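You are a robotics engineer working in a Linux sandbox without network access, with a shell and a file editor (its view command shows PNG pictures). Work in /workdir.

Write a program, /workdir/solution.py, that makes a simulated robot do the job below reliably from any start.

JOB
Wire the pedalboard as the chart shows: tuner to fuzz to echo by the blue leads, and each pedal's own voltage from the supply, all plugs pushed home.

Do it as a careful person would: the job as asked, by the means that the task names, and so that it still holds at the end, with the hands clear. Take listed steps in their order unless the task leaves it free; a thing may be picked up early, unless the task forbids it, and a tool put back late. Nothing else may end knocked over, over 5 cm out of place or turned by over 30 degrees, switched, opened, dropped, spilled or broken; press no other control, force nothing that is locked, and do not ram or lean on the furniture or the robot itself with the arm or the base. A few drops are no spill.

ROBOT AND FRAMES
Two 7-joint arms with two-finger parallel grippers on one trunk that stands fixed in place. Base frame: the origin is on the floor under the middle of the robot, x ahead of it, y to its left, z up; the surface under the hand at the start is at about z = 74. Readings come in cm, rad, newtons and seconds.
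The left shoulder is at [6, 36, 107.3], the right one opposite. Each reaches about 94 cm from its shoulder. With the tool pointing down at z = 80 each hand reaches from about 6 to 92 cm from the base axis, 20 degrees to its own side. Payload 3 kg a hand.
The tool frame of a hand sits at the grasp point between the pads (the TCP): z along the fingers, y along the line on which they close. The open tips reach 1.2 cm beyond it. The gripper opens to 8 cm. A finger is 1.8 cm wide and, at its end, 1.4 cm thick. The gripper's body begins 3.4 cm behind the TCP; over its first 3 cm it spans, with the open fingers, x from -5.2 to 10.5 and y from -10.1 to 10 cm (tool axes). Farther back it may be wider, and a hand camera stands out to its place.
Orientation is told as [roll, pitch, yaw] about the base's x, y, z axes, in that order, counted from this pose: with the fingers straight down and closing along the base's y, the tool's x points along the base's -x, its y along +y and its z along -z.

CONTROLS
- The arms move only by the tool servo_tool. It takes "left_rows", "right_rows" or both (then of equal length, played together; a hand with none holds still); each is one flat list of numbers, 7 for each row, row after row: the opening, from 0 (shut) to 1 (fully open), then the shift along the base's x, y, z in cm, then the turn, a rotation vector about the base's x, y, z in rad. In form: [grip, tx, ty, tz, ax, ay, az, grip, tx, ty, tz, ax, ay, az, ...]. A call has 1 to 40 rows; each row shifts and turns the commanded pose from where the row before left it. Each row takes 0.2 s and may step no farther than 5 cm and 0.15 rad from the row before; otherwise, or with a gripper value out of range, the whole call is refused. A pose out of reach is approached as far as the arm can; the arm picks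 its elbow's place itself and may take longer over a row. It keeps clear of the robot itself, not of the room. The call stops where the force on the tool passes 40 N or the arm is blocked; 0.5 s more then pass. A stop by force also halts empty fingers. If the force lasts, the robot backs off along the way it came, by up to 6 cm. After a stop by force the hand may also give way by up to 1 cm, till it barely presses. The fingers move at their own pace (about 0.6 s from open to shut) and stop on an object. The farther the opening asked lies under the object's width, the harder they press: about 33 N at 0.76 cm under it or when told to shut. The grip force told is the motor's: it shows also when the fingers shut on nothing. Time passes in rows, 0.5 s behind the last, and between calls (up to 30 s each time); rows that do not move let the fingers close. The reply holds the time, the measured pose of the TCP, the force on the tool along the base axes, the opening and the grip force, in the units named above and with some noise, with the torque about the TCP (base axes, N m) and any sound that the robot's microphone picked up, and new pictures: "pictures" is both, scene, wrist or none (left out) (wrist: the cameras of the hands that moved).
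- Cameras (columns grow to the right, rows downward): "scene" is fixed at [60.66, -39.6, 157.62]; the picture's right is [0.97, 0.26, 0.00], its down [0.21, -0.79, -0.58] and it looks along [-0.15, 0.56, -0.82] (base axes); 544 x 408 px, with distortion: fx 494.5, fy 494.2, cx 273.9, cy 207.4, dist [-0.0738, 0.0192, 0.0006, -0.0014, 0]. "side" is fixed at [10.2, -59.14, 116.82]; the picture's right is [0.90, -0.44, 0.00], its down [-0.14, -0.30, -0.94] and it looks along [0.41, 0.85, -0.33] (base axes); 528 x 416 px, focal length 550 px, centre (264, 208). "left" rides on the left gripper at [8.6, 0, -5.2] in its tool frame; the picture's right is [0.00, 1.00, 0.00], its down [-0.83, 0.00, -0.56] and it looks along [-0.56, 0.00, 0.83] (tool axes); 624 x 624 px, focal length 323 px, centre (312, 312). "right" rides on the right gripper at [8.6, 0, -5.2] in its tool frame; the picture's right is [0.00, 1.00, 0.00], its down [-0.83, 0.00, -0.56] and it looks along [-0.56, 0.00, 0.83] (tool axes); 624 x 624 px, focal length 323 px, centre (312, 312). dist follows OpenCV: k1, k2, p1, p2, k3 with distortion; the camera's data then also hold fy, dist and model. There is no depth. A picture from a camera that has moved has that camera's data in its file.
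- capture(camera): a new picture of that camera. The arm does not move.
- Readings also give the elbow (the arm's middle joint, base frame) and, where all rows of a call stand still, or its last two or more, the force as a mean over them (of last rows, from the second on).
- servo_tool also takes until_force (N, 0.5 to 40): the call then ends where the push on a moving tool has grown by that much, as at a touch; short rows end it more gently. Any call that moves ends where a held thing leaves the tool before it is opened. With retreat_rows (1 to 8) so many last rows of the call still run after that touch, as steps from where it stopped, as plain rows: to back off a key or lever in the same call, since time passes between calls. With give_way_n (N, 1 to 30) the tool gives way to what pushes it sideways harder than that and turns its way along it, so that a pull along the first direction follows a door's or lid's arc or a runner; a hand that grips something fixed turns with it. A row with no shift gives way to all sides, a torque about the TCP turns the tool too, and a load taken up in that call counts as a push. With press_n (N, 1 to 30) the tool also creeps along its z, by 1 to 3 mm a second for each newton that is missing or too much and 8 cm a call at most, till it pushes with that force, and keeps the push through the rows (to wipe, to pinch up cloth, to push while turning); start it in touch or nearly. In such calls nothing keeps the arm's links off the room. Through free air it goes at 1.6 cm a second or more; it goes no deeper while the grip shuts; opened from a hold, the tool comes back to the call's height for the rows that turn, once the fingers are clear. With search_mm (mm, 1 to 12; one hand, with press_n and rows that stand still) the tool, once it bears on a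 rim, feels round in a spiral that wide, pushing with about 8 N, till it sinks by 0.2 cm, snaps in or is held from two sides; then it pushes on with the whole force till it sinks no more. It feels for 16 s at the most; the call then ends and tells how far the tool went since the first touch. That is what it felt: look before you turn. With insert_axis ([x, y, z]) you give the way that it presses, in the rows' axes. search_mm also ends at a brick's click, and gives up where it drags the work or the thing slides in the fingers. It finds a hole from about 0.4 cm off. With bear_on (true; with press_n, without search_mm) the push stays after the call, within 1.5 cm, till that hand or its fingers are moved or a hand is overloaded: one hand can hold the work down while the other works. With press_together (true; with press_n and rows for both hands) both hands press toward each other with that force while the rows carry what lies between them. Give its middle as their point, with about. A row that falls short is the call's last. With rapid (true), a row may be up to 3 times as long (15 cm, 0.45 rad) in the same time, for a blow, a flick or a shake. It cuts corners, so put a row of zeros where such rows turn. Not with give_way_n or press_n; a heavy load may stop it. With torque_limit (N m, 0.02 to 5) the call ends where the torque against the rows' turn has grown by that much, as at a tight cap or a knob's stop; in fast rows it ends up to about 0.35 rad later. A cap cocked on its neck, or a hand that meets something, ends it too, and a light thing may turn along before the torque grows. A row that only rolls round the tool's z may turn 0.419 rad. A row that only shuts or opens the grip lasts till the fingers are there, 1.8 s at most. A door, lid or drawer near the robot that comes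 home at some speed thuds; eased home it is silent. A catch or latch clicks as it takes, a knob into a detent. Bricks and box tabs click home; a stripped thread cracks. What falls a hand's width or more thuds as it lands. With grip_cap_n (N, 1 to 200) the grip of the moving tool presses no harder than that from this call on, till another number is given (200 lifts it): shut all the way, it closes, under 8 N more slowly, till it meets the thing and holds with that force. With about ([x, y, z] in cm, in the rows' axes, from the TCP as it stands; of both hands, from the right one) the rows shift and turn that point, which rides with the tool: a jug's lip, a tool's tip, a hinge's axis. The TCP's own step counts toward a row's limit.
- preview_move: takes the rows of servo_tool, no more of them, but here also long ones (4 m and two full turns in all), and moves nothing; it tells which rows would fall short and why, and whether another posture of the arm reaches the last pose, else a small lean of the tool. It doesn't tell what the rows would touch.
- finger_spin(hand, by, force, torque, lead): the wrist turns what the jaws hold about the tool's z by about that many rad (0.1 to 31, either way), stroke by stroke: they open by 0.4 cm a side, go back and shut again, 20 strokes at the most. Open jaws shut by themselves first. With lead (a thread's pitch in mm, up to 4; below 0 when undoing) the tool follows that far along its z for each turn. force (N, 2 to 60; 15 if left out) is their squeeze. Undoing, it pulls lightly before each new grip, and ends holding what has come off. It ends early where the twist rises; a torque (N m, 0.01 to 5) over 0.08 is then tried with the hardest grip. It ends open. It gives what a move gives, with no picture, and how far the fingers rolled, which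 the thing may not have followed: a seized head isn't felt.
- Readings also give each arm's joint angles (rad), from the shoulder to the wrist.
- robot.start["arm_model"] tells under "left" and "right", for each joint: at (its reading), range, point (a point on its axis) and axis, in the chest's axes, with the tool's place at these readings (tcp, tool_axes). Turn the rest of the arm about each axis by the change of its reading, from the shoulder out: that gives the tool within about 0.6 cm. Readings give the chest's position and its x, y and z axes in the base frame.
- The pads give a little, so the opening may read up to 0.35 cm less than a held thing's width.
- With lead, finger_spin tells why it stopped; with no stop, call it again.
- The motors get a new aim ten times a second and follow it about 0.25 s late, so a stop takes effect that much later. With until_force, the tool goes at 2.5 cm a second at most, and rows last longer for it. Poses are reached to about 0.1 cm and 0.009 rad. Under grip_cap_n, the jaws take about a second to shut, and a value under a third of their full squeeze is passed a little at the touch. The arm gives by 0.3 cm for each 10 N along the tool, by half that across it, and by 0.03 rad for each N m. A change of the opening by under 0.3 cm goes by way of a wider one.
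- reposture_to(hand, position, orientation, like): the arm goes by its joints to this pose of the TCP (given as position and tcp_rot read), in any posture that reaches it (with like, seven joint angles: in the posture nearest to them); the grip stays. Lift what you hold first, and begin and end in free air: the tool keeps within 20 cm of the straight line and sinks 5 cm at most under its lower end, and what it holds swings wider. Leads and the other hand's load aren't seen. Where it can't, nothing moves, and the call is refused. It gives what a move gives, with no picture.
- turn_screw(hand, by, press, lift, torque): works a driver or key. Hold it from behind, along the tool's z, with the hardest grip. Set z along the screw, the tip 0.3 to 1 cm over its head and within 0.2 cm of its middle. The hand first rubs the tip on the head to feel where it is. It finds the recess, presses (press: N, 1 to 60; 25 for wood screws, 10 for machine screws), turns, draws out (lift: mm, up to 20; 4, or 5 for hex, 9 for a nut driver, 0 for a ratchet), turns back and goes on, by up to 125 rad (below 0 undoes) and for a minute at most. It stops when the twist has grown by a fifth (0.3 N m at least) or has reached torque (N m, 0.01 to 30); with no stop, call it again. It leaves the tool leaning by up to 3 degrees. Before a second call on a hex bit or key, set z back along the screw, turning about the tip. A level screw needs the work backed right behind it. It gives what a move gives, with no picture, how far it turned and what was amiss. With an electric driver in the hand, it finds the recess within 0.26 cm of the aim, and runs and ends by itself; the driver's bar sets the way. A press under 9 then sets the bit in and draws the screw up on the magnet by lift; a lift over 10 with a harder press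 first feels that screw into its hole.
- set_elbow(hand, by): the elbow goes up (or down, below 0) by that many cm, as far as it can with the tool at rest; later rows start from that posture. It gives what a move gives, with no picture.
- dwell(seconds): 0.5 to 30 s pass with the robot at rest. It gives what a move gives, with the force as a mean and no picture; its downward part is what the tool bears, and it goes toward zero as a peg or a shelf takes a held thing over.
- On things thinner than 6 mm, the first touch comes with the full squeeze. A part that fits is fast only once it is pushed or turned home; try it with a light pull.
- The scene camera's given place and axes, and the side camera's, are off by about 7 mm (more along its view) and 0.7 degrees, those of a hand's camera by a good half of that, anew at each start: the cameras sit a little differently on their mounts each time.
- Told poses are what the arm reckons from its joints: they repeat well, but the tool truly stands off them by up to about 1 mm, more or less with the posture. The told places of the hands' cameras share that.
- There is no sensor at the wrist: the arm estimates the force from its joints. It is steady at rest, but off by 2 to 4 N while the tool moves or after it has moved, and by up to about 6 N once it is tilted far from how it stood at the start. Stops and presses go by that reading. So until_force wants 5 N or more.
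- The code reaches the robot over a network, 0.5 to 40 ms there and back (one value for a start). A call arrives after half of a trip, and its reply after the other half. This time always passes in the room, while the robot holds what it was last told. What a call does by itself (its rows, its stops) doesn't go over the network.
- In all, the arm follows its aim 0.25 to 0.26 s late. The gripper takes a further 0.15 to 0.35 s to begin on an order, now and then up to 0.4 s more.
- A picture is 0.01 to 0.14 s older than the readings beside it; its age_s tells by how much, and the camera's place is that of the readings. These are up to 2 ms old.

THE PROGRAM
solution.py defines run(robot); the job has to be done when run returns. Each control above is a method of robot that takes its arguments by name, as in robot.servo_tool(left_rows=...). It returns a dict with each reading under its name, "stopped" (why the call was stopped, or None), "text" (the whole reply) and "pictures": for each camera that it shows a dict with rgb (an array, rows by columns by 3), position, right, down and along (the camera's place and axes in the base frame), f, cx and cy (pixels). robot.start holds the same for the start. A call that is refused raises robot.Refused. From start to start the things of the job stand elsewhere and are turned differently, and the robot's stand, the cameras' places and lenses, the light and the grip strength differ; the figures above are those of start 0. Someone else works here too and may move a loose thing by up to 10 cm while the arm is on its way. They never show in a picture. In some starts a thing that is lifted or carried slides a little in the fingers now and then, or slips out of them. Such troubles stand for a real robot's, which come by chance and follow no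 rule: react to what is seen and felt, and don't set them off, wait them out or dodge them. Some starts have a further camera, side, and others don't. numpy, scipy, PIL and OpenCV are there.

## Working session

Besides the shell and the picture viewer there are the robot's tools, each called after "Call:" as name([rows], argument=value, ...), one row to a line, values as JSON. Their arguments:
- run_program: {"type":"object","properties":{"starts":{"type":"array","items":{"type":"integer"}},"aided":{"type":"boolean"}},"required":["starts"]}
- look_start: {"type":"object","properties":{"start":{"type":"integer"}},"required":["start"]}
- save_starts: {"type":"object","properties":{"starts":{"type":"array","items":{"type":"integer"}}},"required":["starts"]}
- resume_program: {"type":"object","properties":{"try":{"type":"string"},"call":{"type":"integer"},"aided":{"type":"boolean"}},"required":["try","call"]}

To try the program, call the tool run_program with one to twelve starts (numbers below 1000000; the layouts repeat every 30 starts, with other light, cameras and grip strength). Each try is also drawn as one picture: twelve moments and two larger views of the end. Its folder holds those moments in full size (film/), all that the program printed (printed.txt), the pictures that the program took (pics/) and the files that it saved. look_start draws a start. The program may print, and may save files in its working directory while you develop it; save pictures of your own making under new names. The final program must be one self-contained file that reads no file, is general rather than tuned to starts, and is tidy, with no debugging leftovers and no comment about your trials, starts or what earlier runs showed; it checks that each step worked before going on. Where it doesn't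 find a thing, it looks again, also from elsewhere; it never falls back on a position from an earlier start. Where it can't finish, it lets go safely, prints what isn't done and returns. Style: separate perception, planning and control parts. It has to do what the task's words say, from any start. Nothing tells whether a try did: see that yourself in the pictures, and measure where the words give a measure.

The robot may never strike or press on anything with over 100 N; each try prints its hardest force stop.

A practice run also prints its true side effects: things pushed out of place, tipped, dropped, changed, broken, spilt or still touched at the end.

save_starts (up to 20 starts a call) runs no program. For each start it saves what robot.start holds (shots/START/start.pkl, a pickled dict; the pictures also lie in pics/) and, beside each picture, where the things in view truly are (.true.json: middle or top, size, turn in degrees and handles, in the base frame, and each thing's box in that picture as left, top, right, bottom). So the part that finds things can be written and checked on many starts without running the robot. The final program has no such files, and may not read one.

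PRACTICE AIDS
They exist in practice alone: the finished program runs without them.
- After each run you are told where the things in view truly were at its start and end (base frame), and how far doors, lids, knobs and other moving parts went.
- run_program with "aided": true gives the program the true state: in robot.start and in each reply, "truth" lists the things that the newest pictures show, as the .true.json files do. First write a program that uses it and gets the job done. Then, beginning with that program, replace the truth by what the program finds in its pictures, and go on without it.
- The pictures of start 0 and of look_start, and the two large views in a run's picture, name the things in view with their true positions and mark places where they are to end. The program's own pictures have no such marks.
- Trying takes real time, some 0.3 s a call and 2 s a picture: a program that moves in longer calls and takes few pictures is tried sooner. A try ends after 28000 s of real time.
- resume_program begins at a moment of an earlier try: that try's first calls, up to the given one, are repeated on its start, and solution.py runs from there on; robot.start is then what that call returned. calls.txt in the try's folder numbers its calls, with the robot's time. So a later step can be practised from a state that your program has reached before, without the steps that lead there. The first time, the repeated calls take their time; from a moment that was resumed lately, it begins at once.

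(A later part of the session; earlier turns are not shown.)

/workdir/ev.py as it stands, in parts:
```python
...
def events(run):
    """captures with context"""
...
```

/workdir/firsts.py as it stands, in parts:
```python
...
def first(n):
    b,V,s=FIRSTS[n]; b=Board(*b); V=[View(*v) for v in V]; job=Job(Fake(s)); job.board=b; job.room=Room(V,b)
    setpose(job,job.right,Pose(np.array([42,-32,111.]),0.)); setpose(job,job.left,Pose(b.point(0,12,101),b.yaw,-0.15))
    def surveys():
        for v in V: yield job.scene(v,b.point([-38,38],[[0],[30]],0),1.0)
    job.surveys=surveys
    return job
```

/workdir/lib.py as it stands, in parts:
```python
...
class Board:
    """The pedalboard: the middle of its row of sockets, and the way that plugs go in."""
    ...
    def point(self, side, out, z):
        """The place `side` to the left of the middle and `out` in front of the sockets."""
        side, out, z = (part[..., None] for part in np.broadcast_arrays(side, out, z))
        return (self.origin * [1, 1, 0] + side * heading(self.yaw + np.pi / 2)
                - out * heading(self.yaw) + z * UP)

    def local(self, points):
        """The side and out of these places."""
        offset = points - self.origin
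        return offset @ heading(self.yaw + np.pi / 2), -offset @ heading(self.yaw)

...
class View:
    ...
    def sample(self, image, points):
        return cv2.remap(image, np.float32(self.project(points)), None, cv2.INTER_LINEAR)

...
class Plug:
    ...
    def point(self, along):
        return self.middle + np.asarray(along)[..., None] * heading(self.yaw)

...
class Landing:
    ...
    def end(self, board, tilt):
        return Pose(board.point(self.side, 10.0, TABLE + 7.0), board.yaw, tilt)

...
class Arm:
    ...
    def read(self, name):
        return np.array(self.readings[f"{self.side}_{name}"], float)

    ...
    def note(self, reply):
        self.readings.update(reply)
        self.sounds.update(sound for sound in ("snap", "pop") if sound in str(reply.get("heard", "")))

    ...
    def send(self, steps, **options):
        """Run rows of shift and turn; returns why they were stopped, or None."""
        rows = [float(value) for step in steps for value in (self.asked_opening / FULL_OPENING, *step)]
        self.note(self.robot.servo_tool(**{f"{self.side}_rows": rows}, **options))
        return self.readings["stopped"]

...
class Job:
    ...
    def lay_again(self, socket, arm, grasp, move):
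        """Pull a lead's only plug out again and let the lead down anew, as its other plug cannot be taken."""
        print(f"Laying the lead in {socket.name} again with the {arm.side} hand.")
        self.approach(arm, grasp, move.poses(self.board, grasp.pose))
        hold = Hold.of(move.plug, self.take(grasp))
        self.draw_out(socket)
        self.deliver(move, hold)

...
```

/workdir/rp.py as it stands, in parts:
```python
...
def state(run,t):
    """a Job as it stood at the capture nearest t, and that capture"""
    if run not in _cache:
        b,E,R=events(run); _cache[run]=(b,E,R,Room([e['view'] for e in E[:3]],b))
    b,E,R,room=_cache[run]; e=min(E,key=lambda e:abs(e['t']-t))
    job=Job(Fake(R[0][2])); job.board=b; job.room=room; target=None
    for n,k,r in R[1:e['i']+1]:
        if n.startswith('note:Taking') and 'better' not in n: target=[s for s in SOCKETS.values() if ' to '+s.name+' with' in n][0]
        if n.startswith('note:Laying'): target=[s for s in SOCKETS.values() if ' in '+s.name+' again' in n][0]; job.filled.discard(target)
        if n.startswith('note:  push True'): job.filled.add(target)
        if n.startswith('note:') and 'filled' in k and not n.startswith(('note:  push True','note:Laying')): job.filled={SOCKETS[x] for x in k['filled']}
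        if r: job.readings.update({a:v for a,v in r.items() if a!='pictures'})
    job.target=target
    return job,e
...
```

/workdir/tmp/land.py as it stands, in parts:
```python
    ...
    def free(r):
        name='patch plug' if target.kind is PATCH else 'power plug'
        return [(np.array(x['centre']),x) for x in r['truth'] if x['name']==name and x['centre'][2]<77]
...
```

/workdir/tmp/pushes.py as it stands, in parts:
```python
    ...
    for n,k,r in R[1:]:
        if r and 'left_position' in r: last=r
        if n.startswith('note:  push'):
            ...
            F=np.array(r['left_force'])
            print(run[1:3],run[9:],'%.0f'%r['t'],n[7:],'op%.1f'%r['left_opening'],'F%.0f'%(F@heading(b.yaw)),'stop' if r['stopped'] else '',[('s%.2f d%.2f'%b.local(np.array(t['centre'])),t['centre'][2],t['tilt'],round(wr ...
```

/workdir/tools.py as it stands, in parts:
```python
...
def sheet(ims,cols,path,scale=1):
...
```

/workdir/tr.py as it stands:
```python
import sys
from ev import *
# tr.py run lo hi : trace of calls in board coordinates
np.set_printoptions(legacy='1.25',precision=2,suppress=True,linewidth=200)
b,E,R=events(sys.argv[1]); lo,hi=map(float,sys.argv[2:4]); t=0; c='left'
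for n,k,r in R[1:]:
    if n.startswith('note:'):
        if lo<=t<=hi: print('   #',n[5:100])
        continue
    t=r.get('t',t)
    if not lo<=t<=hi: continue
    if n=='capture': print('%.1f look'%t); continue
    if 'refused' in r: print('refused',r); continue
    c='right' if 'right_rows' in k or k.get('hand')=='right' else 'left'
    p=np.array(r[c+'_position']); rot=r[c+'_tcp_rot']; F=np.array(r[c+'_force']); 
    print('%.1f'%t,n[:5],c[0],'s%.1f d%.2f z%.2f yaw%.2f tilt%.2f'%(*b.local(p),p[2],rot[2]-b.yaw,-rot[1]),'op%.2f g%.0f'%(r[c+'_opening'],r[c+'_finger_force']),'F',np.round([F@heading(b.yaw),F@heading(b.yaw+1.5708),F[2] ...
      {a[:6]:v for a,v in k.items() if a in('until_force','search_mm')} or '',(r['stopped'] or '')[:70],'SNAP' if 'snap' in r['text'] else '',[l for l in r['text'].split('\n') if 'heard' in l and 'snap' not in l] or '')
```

View /workdir/tmp/a.png

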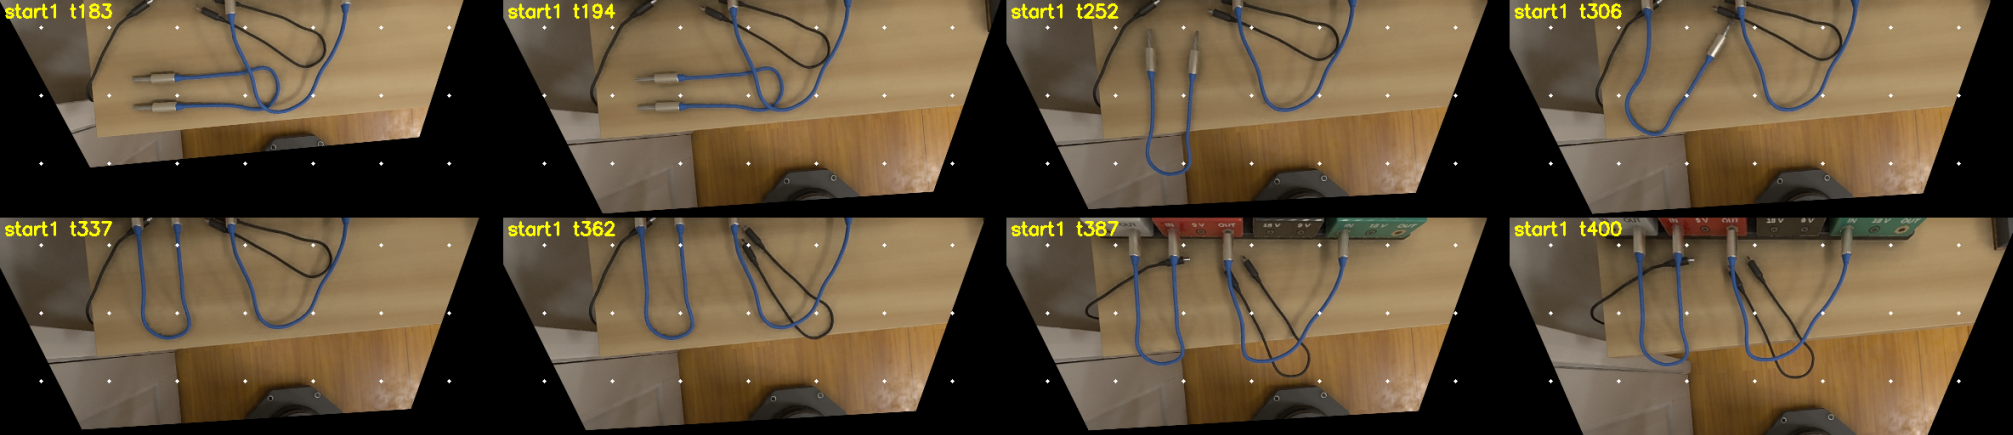

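```bash
cd /workdir && cat ev.py; python tr.py 019_start1 55 82; python tr.py 019_start1 150 184; python v.py 019_start1:17,22,53-60,76-82,120-125,150-160,183 scale=0.6 cols=5
```

```text
from lib import *
from tools import *
def events(run):
    """captures with context"""
    R=rec(run); last=dict(R[0][2]); note=''; out=[]; end=[k for n,k,r in R if n=='note:end']
    board=Board(*end[0]['board']) if end else None; mounts=dict(zip(('left','right'),end[0]['mounts'])) if end else {}
    for i,(n,k,r) in enumerate(R):
        if n.startswith('note:'): note=n[5:]; continue
        last.update({a:b for a,b in r.items() if a not in('pictures',)})
        if n=='capture' and k['camera'] in('left','right'):
            c=k['camera']; _,p,y=last[c+'_tcp_rot']
            out.append(dict(i=i,t=last['t'],note=note,cam=c,view=View(r['pictures'][c],mounts.get(c,np.zeros(6)),float(last[c+'_opening'])),pose=Pose(np.array(last[c+'_position']),y,-p),truth=r.get('truth',[]),opening=float(last[c+'_opening'])))
    return board,out,R
56.0 servo l s11.6 d3.17 z100.95 yaw0.08 tilt-0.15 op7.99 g0 F [1 0 2]    
56.0 look
58.6 servo l s-16.4 d0.68 z100.98 yaw0.09 tilt-0.15 op7.99 g0 F [0 1 0]    
58.6 look
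   # Drawing a lead into the open with the left hand.
62.0 servo l s-14.3 d-5.06 z87.11 yaw0.57 tilt0.00 op5.62 g0 F [ 0 -1  1]    
63.2 servo l s-14.2 d-5.10 z79.99 yaw0.57 tilt-0.00 op5.62 g0 F [ 0 -1  1]    
66.5 servo l s-14.3 d-5.05 z75.36 yaw0.57 tilt0.01 op5.62 g0 F [1 0 2] {'until_': 8.0}   
68.6 servo l s-14.2 d-5.03 z75.36 yaw0.57 tilt0.01 op1.26 g32 F [1 0 2]    
71.3 servo l s-14.6 d-1.05 z76.49 yaw0.57 tilt0.01 op1.26 g31 F [1 1 0] {'until_': 12.0}   
72.8 servo l s-14.6 d-1.06 z76.50 yaw0.57 tilt0.01 op2.16 g0 F [0 1 1]    
74.5 servo l s-14.6 d-0.98 z87.00 yaw0.57 tilt0.01 op2.16 g0 F [-1 -1 -1]    
76.2 servo l s-2.2 d-0.10 z100.97 yaw0.09 tilt-0.15 op7.99 g0 F [-1  0  0]    
76.2 look
78.3 servo l s11.5 d3.10 z101.07 yaw0.08 tilt-0.15 op7.99 g0 F [-1 -1 -1]    
78.3 look
81.1 servo l s-16.3 d0.70 z100.93 yaw0.09 tilt-0.15 op7.99 g0 F [-1  2  0]    
81.1 look
   # Taking a blue plug to echo in with the left hand.
151.1 servo l s1.8 d-9.14 z95.99 yaw0.09 tilt-0.02 op2.16 g0 F [0 0 0]    
152.4 servo l s-2.1 d-0.12 z101.05 yaw0.08 tilt-0.15 op7.99 g0 F [ 1  0 -1]    
152.4 look
154.5 servo l s11.6 d3.04 z101.01 yaw0.09 tilt-0.15 op7.99 g0 F [0 0 0]    
154.5 look
157.1 servo l s-16.4 d0.77 z101.01 yaw0.09 tilt-0.15 op7.99 g0 F [-1  1  0]    
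157.1 look
   # Drawing a lead into the open with the left hand.
162.9 servo l s-8.6 d-2.33 z86.90 yaw-2.14 tilt0.00 op2.30 g0 F [0 0 0]    
164.0 servo l s-8.5 d-2.43 z80.02 yaw-2.13 tilt0.00 op2.30 g0 F [-2 -1  1]    
167.6 servo l s-8.5 d-2.41 z75.32 yaw-2.12 tilt-0.00 op2.30 g0 F [0 1 1] {'until_': 8.0}   
168.7 servo l s-8.5 d-2.41 z75.32 yaw-2.12 tilt-0.00 op0.29 g33 F [0 2 1]    
173.2 servo l s-3.2 d3.22 z76.70 yaw-2.13 tilt-0.01 op0.29 g33 F [10 -1  1] {'until_': 12.0}   
175.7 servo l s-3.1 d2.74 z76.94 yaw-2.13 tilt-0.01 op1.12 g0 F [ 5 -1  1]    
177.4 servo l s-3.2 d3.36 z86.15 yaw-2.13 tilt-0.00 op1.01 g0 F [ 14   1 -13]    
   # Trouble: the left hand did not get there: out of reach
178.2 servo l s-3.2 d3.47 z86.94 yaw-2.14 tilt-0.00 op1.01 g0 F [ 14   0 -14]    
179.5 servo l s-3.3 d3.72 z96.49 yaw-2.13 tilt-0.00 op1.19 g0 F [-1 -1 -2]    
183.3 servo l s0.6 d0.18 z101.04 yaw0.08 tilt-0.15 op7.96 g0 F [-1  0 -2]    
183.3 look
   # The board has moved.
```

View /workdir/tmp/a.png

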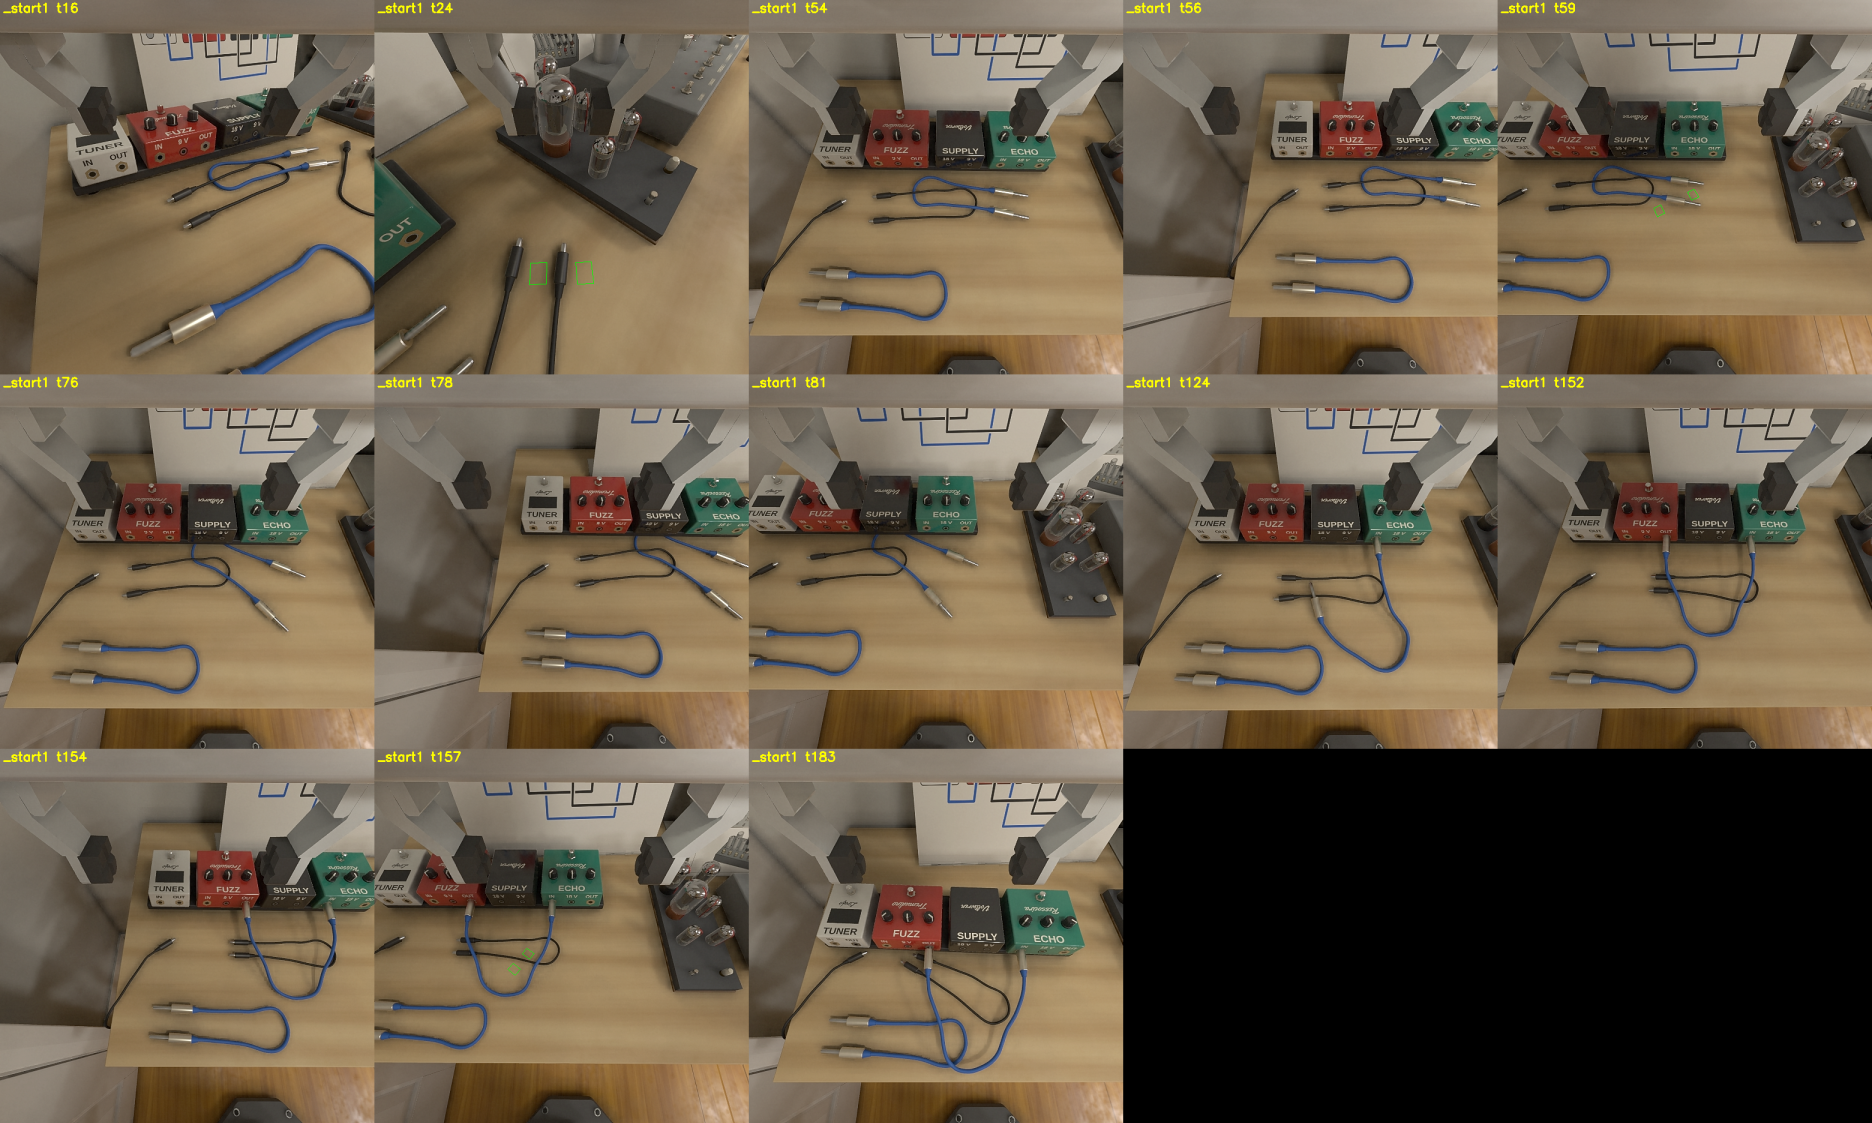

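```bash
cd /workdir && python - <<'E'
import re
s=open('/workdir/ev.py').read()
s=s.replace("    board=Board(*end[0]['board']) if end else None;","    first=[k['board'] for n,k,r in R if n.startswith('note:') and k.get('board')]\n    board=Board(*first[0]) if first else None;")
open('/workdir/ev.py','w').write(s)
E
cat > tmp/lay2.py <<'E'
import sys; sys.path.insert(0,'/workdir')
from ev import *
ims=[]
for run in sys.argv[1:]:
    b,E,R=events(run); last=-9
    for e in E:
        if e['pose'].position[2]>100 and abs(b.local(e['pose'].position)[0])<4 and e['t']-last>9:
            last=e['t']
            S,O=np.meshgrid(np.arange(36,-38,-0.125),np.arange(-4,28,0.125))
            im=e['view'].sample(e['view'].rgb,b.point(S,O,74.6))
            im=np.uint8(255*(im/255)**0.8)
            for s in range(-30,31,10):
                for d in (0,10,20): cv2.circle(im,(int((36-s)*8),int((d+4)*8)),2,(255,255,255),-1)
            cv2.putText(im,run[4:]+' t%.0f'%e['t'],(5,20),0,0.7,(255,255,0),2); ims.append(im)
sheet(ims,4,'tmp/a.png',0.85)
E
python tmp/lay2.py 019_start3 019_start5; python tr.py 019_start1 24 54; python tr.py 019_start3 240 268
```

```text
24.1 servo l s-29.0 d7.09 z86.99 yaw-0.89 tilt-0.00 op2.70 g0 F [1 2 0]    
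24.1 look
25.8 servo l s-25.2 d10.18 z80.07 yaw-0.87 tilt-0.00 op2.70 g0 F [0 1 0]    
29.4 servo l s-25.2 d10.18 z75.33 yaw-0.87 tilt0.00 op2.70 g0 F [-1  0  1] {'until_': 8.0}   
30.5 servo l s-25.2 d10.18 z75.33 yaw-0.87 tilt0.00 op0.97 g33 F [-1  0  1]    
32.5 servo l s-22.9 d12.08 z75.54 yaw-0.87 tilt0.00 op0.97 g32 F [0 1 0] {'until_': 8.0}   
36.8 servo l s-14.0 d9.41 z112.99 yaw-0.87 tilt0.00 op0.97 g33 F [ 0  1 -1]    
41.2 servo l s19.9 d4.94 z112.91 yaw0.00 tilt0.00 op0.97 g33 F [-1 -1 -1]    
45.1 servo l s20.1 d10.10 z81.07 yaw0.00 tilt0.00 op0.97 g33 F [0 0 0]    
46.5 servo l s17.6 d9.02 z78.93 yaw0.00 tilt-0.00 op0.97 g33 F [0 1 0]    
49.0 servo l s17.5 d8.99 z75.67 yaw0.00 tilt-0.00 op0.97 g33 F [-1  0  2] {'until_': 7.0}   
50.1 servo l s17.5 d8.98 z75.67 yaw0.00 tilt-0.00 op1.87 g0 F [-1  0  1]    
51.9 servo l s17.5 d9.03 z87.04 yaw0.00 tilt-0.00 op1.87 g0 F [ 0  0 -1]    
53.9 servo l s-0.0 d11.94 z101.06 yaw-0.00 tilt-0.14 op7.99 g0 F [0 0 1]    
53.9 look
240.3 servo l s-0.0 d12.04 z101.01 yaw-0.00 tilt-0.15 op8.00 g0 F [-2 -2 -1]    
240.3 look
   # Taking a blue plug to echo in with the left hand.
242.3 servo l s-4.9 d3.43 z87.12 yaw0.36 tilt0.00 op5.60 g0 F [-2  0 -2]    
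242.3 look
244.1 servo l s-6.1 d8.88 z79.99 yaw0.00 tilt-0.00 op4.00 g0 F [-1 -2  0]    
247.4 servo l s-6.1 d8.78 z75.26 yaw0.00 tilt0.00 op4.00 g0 F [-1 -1 -2] {'until_': 8.0}   
248.5 servo l s-6.1 d8.77 z75.31 yaw0.00 tilt0.00 op1.28 g22 F [-1 -2 -1]    
251.4 servo l s-6.2 d14.01 z75.50 yaw0.00 tilt-0.00 op1.28 g22 F [ 0 -2 -2] {'until_': 8.0}   
256.4 servo l s-6.0 d13.86 z85.42 yaw0.01 tilt0.00 op1.28 g22 F [ 5  0 -5] {'until_': 9.0} stopped in row 22 (left hand): the force on the tool changed by as muc  
   # Trouble: the lead is caught or has slipped out
258.3 servo l s-6.3 d8.94 z79.18 yaw0.00 tilt0.00 op1.28 g22 F [-1 -2  0]    
261.2 servo l s-6.2 d8.76 z75.64 yaw0.01 tilt-0.00 op1.28 g22 F [ 0 -2  3] {'until_': 7.0}   
262.4 servo l s-6.2 d8.72 z75.59 yaw0.01 tilt0.00 op2.18 g0 F [-1 -1  3]    
264.1 servo l s-6.1 d8.84 z86.75 yaw0.00 tilt-0.00 op2.21 g1 F [ 0 -1 -5]    
265.4 servo l s-6.0 d8.72 z95.35 yaw0.00 tilt-0.01 op2.21 g0 F [  6   0 -18]    
266.1 servo l s-6.0 d8.64 z95.95 yaw0.01 tilt0.00 op2.21 g1 F [  7   1 -20]    
267.7 servo l s2.5 d12.19 z101.30 yaw-0.01 tilt-0.15 op7.94 g0 F [  0  -5 -16]    
267.7 look
   # The board has moved.
```

View /workdir/tmp/a.png

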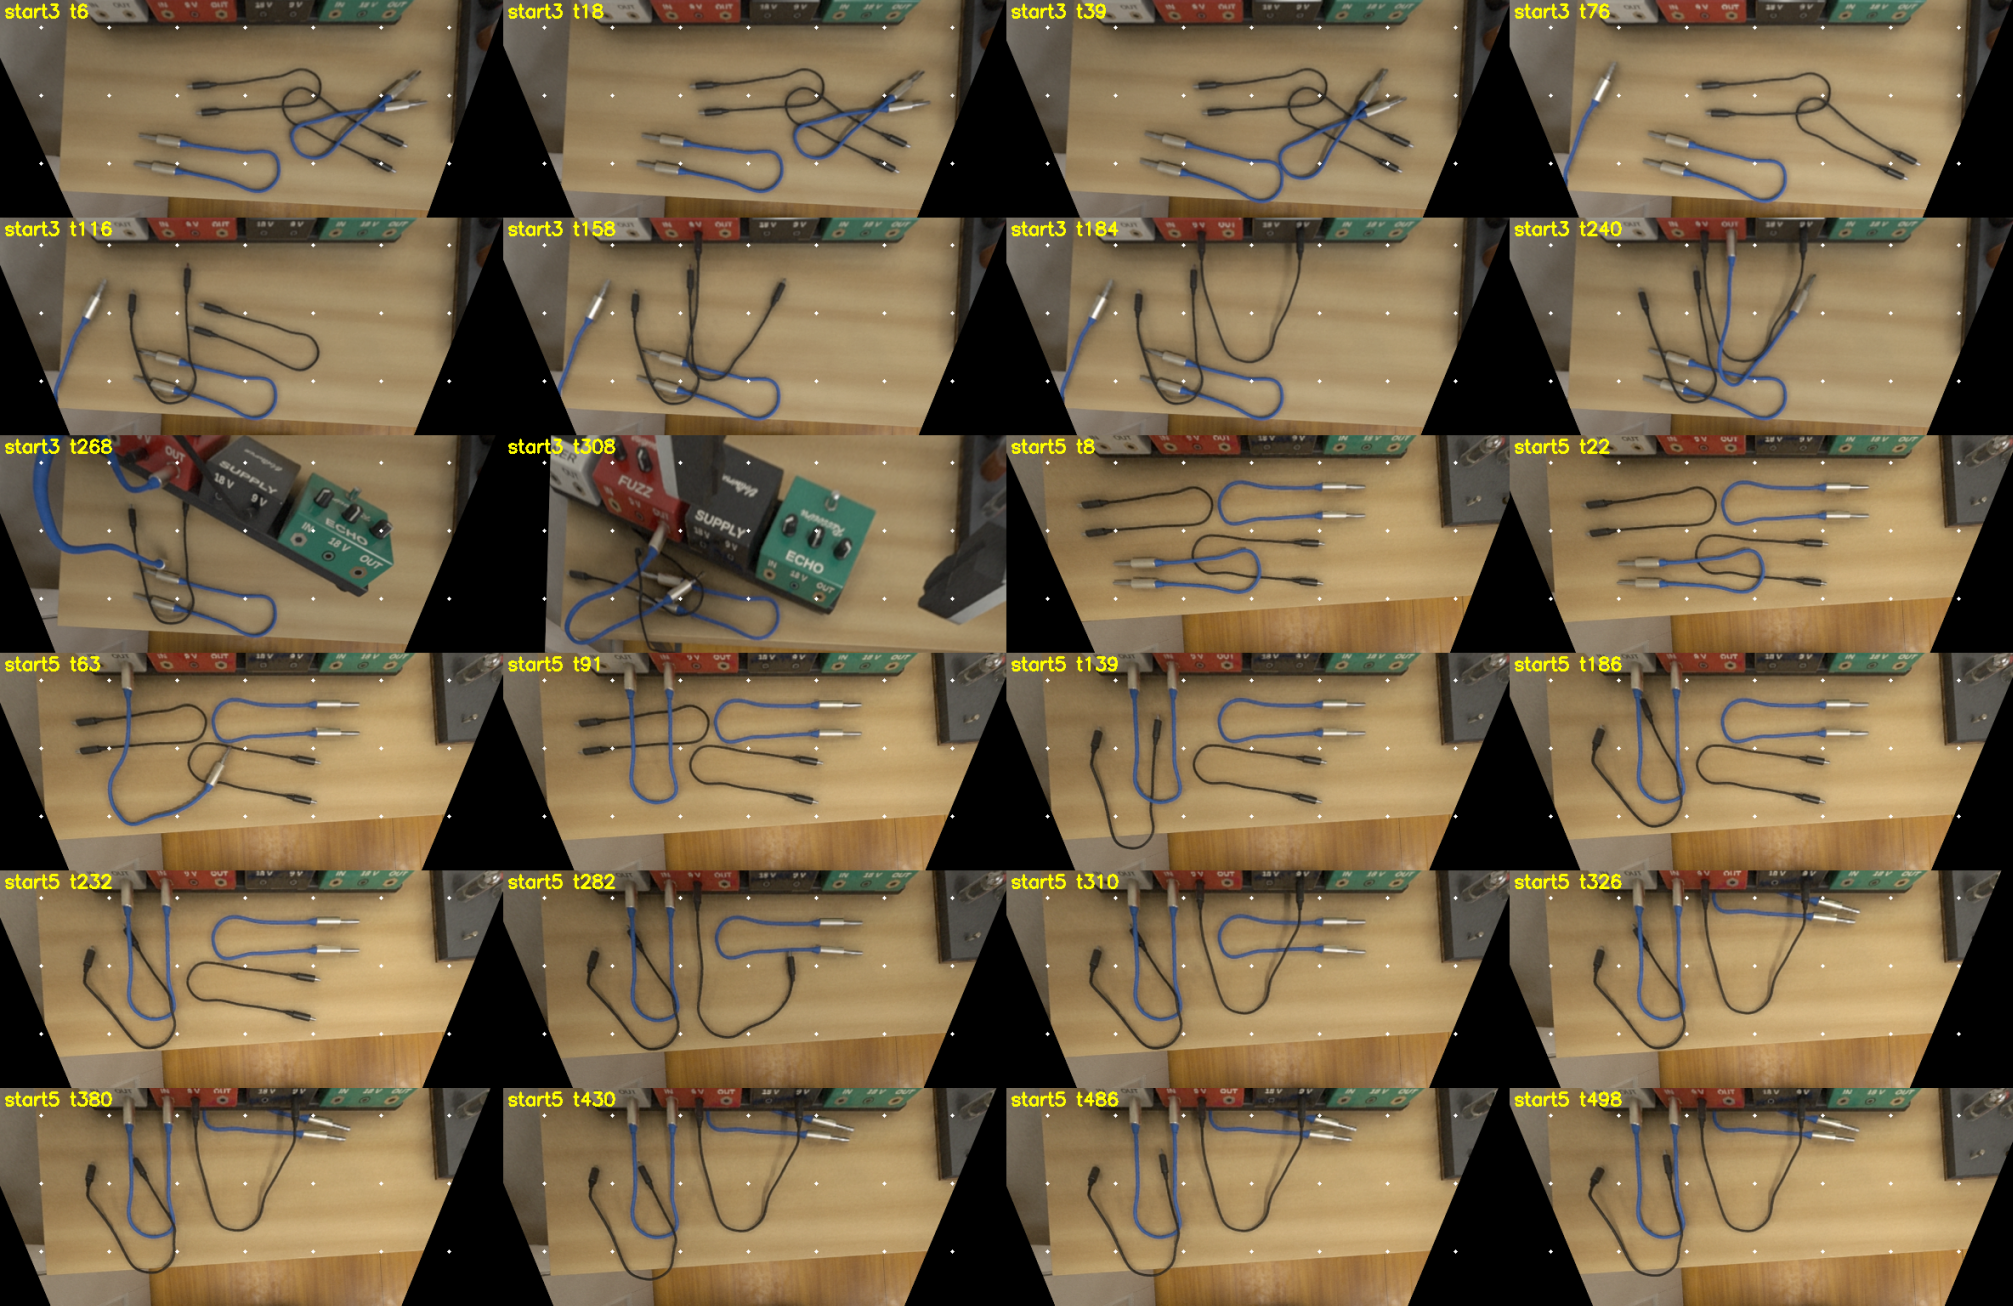

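```bash
cd /workdir && cat > tmp/land2.py <<'E'
import sys; sys.path.insert(0,'/workdir')
from ev import *
import glob,os
runs=sys.argv[1:] or sorted(os.path.basename(d) for d in glob.glob('runs/01[5679]_start*'))
for run in runs:
    b,E,R=events(run); note=None; hang=None; last=None; filled=[]
    for i,(n,k,r) in enumerate(R):
        if n.startswith('note:'):
            if k.get('board'): b=Board(*k['board'])
            if n.startswith(('note:Taking','note:Laying')): note=n[5:]; hang=None; filled=k.get('filled',[])
            if n.startswith('note:Trouble'): note=None
            continue
        if not r or 'refused' in r or note is None: continue
        c='right' if 'right_rows' in k else 'left'
        if n=='servo_tool':
            p=np.array(r[c+'_position'])
            if r[c+'_opening']<1.5:
                if p[2]>110: hang=p; tilt=-r[c+'_tcp_rot'][1]
                last=p
        if n=='capture' and hang is not None and r['left_position'][2]>98:
            kind='patch plug' if ('blue' in note or ' in again' in note or 'out again' in note) else 'power plug'
            P=[t for t in r.get('truth',[]) if t['name']==kind]
            f=lambda t:np.array(t['middle'])
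            P.sort(key=lambda t:np.linalg.norm((f(t)-last)[:2]))
            hs=b.local(hang)[0]
            txt=' '.join('(%.1f,%.1f,z%.0f,y%.0f)'%(b.local(f(t))[0]-hs,b.local(f(t))[1],f(t)[2],(t.get('turn',t.get('yaw',0))+90-np.degrees(b.yaw)+90)%180-90) for t in P if abs(b.local(f(t))[0]-hs)<14 and b.local(f(t))[1]>2)
            print(run[:3]+run[9:],'t%.0f'%r['t'],note.replace('Taking a ','').replace(' with the left hand.','').replace(' plug to','')[:26],'n%d hang %.0f tilt%.1f held %+.1f |'%(len(filled),hs,tilt,b.local(last)[0]-hs),txt); note=None
E
python - <<'E'
from ev import *
b,E,R=events('019_start5'); print([t for t in E[10]['truth'] if 'plug' in t['name']][:1])
E
python tmp/land2.py
```

```text
[{'name': 'patch plug', 'centre': [60.6, 33.1, 79.6], 'size': [1.4, 1.4, 7.2], 'yaw': -93.0, 'tilt': 90, 'foot_top_z': [78.8, 80.4]}]Traceback (most recent call last):
  File "/workdir/tmp/land2.py", line 20, in <module>
    if n=='capture' and hang is not None and r['left_position'][2]>98:
                                             ~^^^^^^^^^^^^^^^^^
KeyError: 'left_position'
```

```bash
cd /workdir && sed -i "s/r\['left_position'\]\[2\]>98/r['pictures'].get('left',{}).get('position',[0,0,0])[2]>100/; s/t\['middle'\]/t['centre']/; s/'t%.0f'%r\['t'\]/'t%.0f'%r.get('t',0)/" tmp/land2.py && python tmp/land2.py
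```

```text
0150 t0 blue fuzz out n0 hang 11 tilt-0.0 held -7.5 | (1.0,16.5,z75,y-73) (-1.0,18.7,z75,y-82) (10.6,12.2,z75,y55)
0150 t0 black supply 9 V n0 hang -14 tilt0.0 held +7.5 | (-0.1,11.8,z74,y-51) (-7.4,7.6,z75,y-13) (-2.9,15.4,z75,y-53)
0150 t0 black supply 18 V n0 hang -13 tilt-0.0 held +10.5 | (-1.0,7.7,z75,y-33)
0152 t0 blue echo in n0 hang -6 tilt-0.0 held -6.0 | (7.7,13.3,z75,y65)
0152 t0 black supply 9 V n0 hang 4 tilt0.0 held -10.5 | (4.1,6.8,z75,y29)
0152 t0 blue fuzz in n0 hang 18 tilt0.0 held -7.6 | (7.0,12.1,z75,y63)
0152 t0 black echo 18 V n0 hang -5 tilt-0.0 held -10.6 | (0.3,7.3,z75,y8)
0159 t0 blue echo in n0 hang -6 tilt-0.0 held -6.1 | (3.8,17.3,z75,y30)
0159 t0 black fuzz 9 V n0 hang 1 tilt-0.0 held +6.0 | (2.8,12.1,z75,y32) (-10.4,15.4,z75,y75) (-10.1,17.9,z75,y83)
0159 t0 blue fuzz in n0 hang 16 tilt0.0 held -6.0 | (8.2,11.8,z75,y61)
0159 t0 black echo 18 V n0 hang -5 tilt0.0 held -10.5 | (1.3,14.0,z75,y-0)
0160 t0 blue echo in n0 hang -4 tilt-0.0 held -7.6 | (5.3,16.8,z75,y69)
0160 t0 black fuzz 9 V n0 hang -2 tilt-0.0 held +8.9 | (-1.0,14.1,z75,y-41) (-12.1,12.1,z74,y-53)
0160 t0 black supply 18 V n0 hang -13 tilt0.0 held +10.4 | (5.1,9.7,z75,y31)
0160 t0 blue fuzz in n0 hang 16 tilt-0.0 held -6.1 | (6.1,10.5,z75,y54)
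0161 t0 blue echo in n0 hang -6 tilt-0.0 held -6.0 | (6.8,13.5,z75,y36)
0161 t0 black fuzz 9 V n0 hang 1 tilt-0.0 held +6.1 | (-0.3,5.7,z75,y-14)
0161 t0 Laying the lead in fuzz 9  n0 hang -2 tilt-0.0 held +9.1 | (2.6,20.4,z75,y90)
0161 t0 blue fuzz in n0 hang 15 tilt-0.0 held -4.5 | (7.2,10.1,z75,y52)
0161 t0 black echo 18 V n0 hang -7 tilt-0.0 held -9.0 | (2.0,5.9,z75,y9)
0163 t0 black fuzz 9 V n0 hang 2 tilt0.0 held +4.5 | (-5.4,17.1,z75,y-71)
0163 t0 blue echo in n0 hang -3 tilt0.0 held -9.1 | (8.7,19.3,z75,y-85)
0163 t0 blue fuzz in n0 hang 16 tilt0.0 held -6.2 | (7.2,8.1,z75,y45)
0164 t0 blue echo in n0 hang -2 tilt-0.0 held -10.4 | (6.9,12.4,z75,y65)
0164 t0 black echo 18 V n0 hang -10 tilt-0.0 held -6.0 | (1.3,15.9,z75,y-9) (13.0,5.9,z75,y59)
0164 t0 black fuzz 9 V n0 hang -2 tilt0.0 held +9.0 | (-0.7,5.9,z75,y-7)
0164 t0 blue fuzz in n0 hang 15 tilt0.0 held -4.5 | (6.7,9.2,z75,y49)
0165 t0 black supply 9 V n0 hang 5 tilt0.0 held -11.9 | (-14.0,17.4,z75,y83) (1.5,15.0,z75,y48)
0165 t0 blue echo in n0 hang -4 tilt0.3 held -7.5 | (9.9,17.8,z75,y87)
0165 t0 blue tuner out n0 hang 13 tilt-0.0 held +3.0 | (-7.7,7.7,z75,y-43)
0165 t0 Laying the lead in tuner o n0 hang 4 tilt-0.0 held +12.1 | (0.3,8.8,z75,y-47)
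0166 t0 blue echo in n0 hang -5 tilt-0.0 held -7.6 | (7.0,10.9,z75,y59)
0166 t0 black fuzz 9 V n0 hang 1 tilt0.1 held +5.9 | (-2.2,6.2,z75,y-20) (-10.1,15.3,z75,y-72) (-11.6,19.4,z75,y-71)
0166 t0 blue fuzz in n0 hang 19 tilt-0.0 held -9.0 | (4.6,11.4,z75,y59)
0166 t0 black supply 18 V n0 hang -13 tilt0.0 held +10.6 | (5.6,9.9,z75,y-45)
0166 t0 Laying the lead in supply  n0 hang -8 tilt-0.0 held +6.0 | (-1.5,11.7,z75,y-86)
0171 t0 black a better place n0 hang 18 tilt0.3 held +2.5 | (2.6,7.9,z75,y7) (-4.2,5.8,z75,y13)
0171 t0 blue echo in n0 hang -5 tilt0.0 held -7.1 | (5.0,10.1,z75,y51)
0171 t0 black supply 9 V n2 hang 7 tilt-0.0 held -13.8 | (3.4,6.0,z75,y44) (6.6,5.8,z74,y11) (13.3,7.9,z75,y7)
0171 t0 blue tuner out n4 hang 13 tilt-0.0 held +2.6 | (-8.0,7.1,z75,y-39)
0171 t0 black a better place n6 hang -18 tilt-0.0 held -2.5 | (-3.8,8.4,z75,y69) (1.8,9.7,z75,y-22)
0171 t0 black supply 18 V n6 hang -16 tilt0.0 held +13.8 | (-0.9,6.1,z75,y37)
0173 t0 blue fuzz in n0 hang 16 tilt0.0 held -5.5 | (6.8,10.2,z75,y52)
0173 t0 black fuzz 9 V n2 hang -1 tilt0.0 held +7.7 | (-3.4,14.6,z75,y-59) (-13.6,18.2,z75,y79)
0175 t0 blue echo in n0 hang -5 tilt0.3 held -6.9 | (5.7,11.5,z75,y43)
0175 t0 black supply 9 V n2 hang 7 tilt0.0 held -13.6 | (0.2,12.5,z75,y23)
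0175 t0 black supply 18 V n4 hang -16 tilt0.0 held +13.8 | (7.8,9.8,z75,y-45) (0.0,6.1,z75,y-34)
0175 t0 blue fuzz in n6 hang 17 tilt-0.0 held -7.0 | (5.3,10.0,z75,y52)
0175 t0 Laying the lead in fuzz 9  n7 hang -18 tilt-0.0 held +2.5 | (2.6,8.5,z75,y5) (-4.2,7.7,z75,y19)
0175 t0 black supply 9 V n6 hang 6 tilt0.0 held -12.2 | (2.8,12.6,z75,y45)
0191 t0 black a better place n0 hang 20 tilt0.0 held -2.4 | (-1.8,7.3,z75,y-56) (-10.5,9.9,z74,y-84) (-10.3,5.2,z75,y-84) (6.3,18.9,z52,y58)
0191 t0 blue echo in n0 hang -5 tilt-0.0 held -6.9 | (4.2,11.1,z75,y15)
0191 t0 blue a better place n2 hang 14 tilt-0.0 held +2.6 | (2.5,7.7,z75,y-2) (-3.9,8.5,z75,y-10)
0191 t0 blue tuner out n2 hang 12 tilt0.0 held +4.0 | (-5.2,6.5,z75,y-35)
0191 t0 black supply 9 V n4 hang 6 tilt0.0 held -12.1 | (-8.8,15.0,z52,y89) (5.5,2.7,z75,y-73)
0193 t0 blue a better place n0 hang 20 tilt0.0 held +2.6 | (2.2,8.0,z75,y-27) (6.9,19.9,z52,y64) (-7.7,16.3,z75,y75) (-6.9,20.5,z75,y75)
0193 t0 black a better place n0 hang 14 tilt-0.0 held +2.4 | (2.6,8.3,z75,y3) (-5.5,4.5,z75,y-3) (-7.8,12.5,z75,y73) (-9.3,9.0,z75,y73)
0193 t0 black fuzz 9 V n0 hang -5 tilt0.0 held +12.2 | (14.0,4.6,z75,y-1) (0.7,6.5,z75,y-25)
0193 t0 blue fuzz out n2 hang -8 tilt-0.0 held +11.4 | (1.0,7.3,z75,y-29)
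0195 t0 blue tuner out n0 hang 9 tilt-0.0 held +7.1 | (-4.5,13.1,z75,y-29)
0195 t0 black a better place n2 hang 20 tilt-0.0 held +2.5 | (2.7,8.7,z75,y2) (-5.9,7.2,z75,y-7)
0195 t0 black a better place n2 hang 20 tilt0.0 held +2.5 | (2.9,8.4,z75,y9) (-3.7,4.1,z75,y23)
0195 t0 black a better place n2 hang 20 tilt-0.0 held +2.5 | (2.8,9.0,z75,y18) (-3.0,5.8,z75,y31)
0195 t0 black fuzz 9 V n2 hang -4 tilt0.0 held +10.8 | (-2.2,9.9,z75,y6)
0195 t0 black a better place n4 hang 20 tilt-0.0 held +2.5 | (2.6,8.7,z75,y22) (-4.3,7.6,z75,y31)
0195 t0 black a better place n4 hang 20 tilt0.0 held +2.5 | (2.5,9.0,z75,y21) (-4.6,8.7,z75,y28)
0195 t0 black a better place n4 hang 20 tilt-0.0 held +2.6 | (2.7,9.0,z75,y24) (-7.0,7.1,z75,y9)
```

```bash
cd /workdir && python tr.py 019_start5 305 327; python - <<'E'
from ev import *
import glob,os
# plugs that moved between two captures with no low hand in between
for run in sorted(os.path.basename(d) for d in glob.glob('runs/01[45679]_start*')):
    b,E,R=events(run)
    for e1,e2 in zip(E,E[1:]):
        calls=[r for n,k,r in R[e1['i']:e2['i']] if r and 'left_position' in r]
        if any(r['left_position'][2]<84 or r['left_opening']<1.5 or r['right_position'][2]<84 for r in calls): continue
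        for t in e2['truth']:
            same=[u for u in e1['truth'] if u['name']==t['name']]
            if 'lead' in t['name'] or 'board' in t['name']:
                n2=len([u for u in e2['truth'] if u['name']==t['name']])
                if len(same)==n2==(1 if 'board' in t['name'] else 2):
                    d=min(np.linalg.norm(np.subtract(u['centre'],t['centre'])) for u in same)
                    if d>1.5: print(run,'%.0f-%.0f'%(e1['t'],e2['t']),t['name'],'%.1f'%d,e2['note'][:40])
E
python v.py 019_start5:306-327 scale=0.7 cols=3
```

```text
305.9 servo l s-6.2 d1.46 z78.75 yaw-0.00 tilt-0.01 op1.83 g0 F [2 1 2]    
307.4 servo l s-6.3 d1.48 z86.97 yaw-0.00 tilt-0.00 op1.83 g0 F [ 0  2 -1]    
308.8 servo l s-6.2 d1.49 z96.03 yaw-0.00 tilt-0.00 op1.83 g0 F [2 2 0]    
310.4 servo l s-0.1 d11.94 z100.99 yaw-0.00 tilt-0.15 op7.98 g0 F [-1 -1  2]    
310.4 look
   # Drawing a lead into the open with the left hand.
313.5 servo l s-15.9 d8.01 z87.11 yaw0.63 tilt0.00 op4.48 g0 F [0 2 2]    
314.7 servo l s-15.9 d7.92 z79.96 yaw0.63 tilt-0.01 op4.48 g0 F [1 0 2]    
318.0 servo l s-15.9 d8.05 z75.25 yaw0.62 tilt0.00 op4.48 g0 F [2 1 3] {'until_': 8.0}   
319.8 servo l s-15.9 d8.05 z75.25 yaw0.62 tilt0.00 op0.00 g31 F [2 1 3]    
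321.0 servo l s-15.9 d8.05 z75.25 yaw0.62 tilt0.00 op4.42 g0 F [1 1 3]    
   # Trouble: the fingers shut to 0.00 cm, not to 0.64 cm
322.7 servo l s-15.9 d7.98 z87.09 yaw0.62 tilt0.00 op4.42 g0 F [1 0 1]    
324.0 servo l s-15.9 d8.06 z96.00 yaw0.62 tilt0.00 op4.42 g0 F [1 0 1]    
326.4 servo l s2.7 d12.01 z100.90 yaw-0.00 tilt-0.14 op7.99 g0 F [0 0 2]    
326.4 look
015_start9 324-326 black power lead 4.2   seats [(-0.08, 0.39, True), (-0.08, 0.
015_start9 326-327 black power lead 2.9   seats [(-0.1, 0.38, True), (0.03, 0.28
017_start5 569-570 blue patch lead 2.8   push True -0.7 -1.64
017_start5 570-571 blue patch lead 2.0   push True -0.7 -1.64
017_start5 571-572 blue patch lead 1.7   push True -0.7 -1.64
017_start5 572-573 blue patch lead 2.9   push True -0.7 -1.64
017_start5 573-574 blue patch lead 3.9   push True -0.7 -1.64
017_start5 573-574 blue patch lead 3.9   push True -0.7 -1.64
017_start5 573-574 black power lead 3.8   push True -0.7 -1.64
017_start5 573-574 black power lead 4.1   push True -0.7 -1.64
017_start5 573-574 pedalboard 2.5   push True -0.7 -1.64
017_start5 574-575 blue patch lead 5.8   push True -0.7 -1.64
017_start5 574-575 blue patch lead 6.6   push True -0.7 -1.64
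017_start5 574-575 black power lead 5.4   push True -0.7 -1.64
017_start5 574-575 black power lead 6.7   push True -0.7 -1.64
017_start5 574-575 pedalboard 4.1   push True -0.7 -1.64
017_start5 575-576 blue patch lead 3.0   push True -0.7 -1.64
017_start5 575-576 blue patch lead 3.0   push True -0.7 -1.64
017_start5 575-576 black power lead 2.9   push True -0.7 -1.64
017_start5 575-576 black power lead 2.9   push True -0.7 -1.64
017_start5 575-576 pedalboard 1.7   push True -0.7 -1.64
019_start3 268-270 blue patch lead 16.8 The board has moved.
019_start3 268-270 black power lead 5.9 The board has moved.
019_start3 268-270 black power lead 2.0 The board has moved.
019_start3 268-270 pedalboard 5.9 The board has moved.
019_start3 272-273 black power lead 1.9 The board has moved.
```

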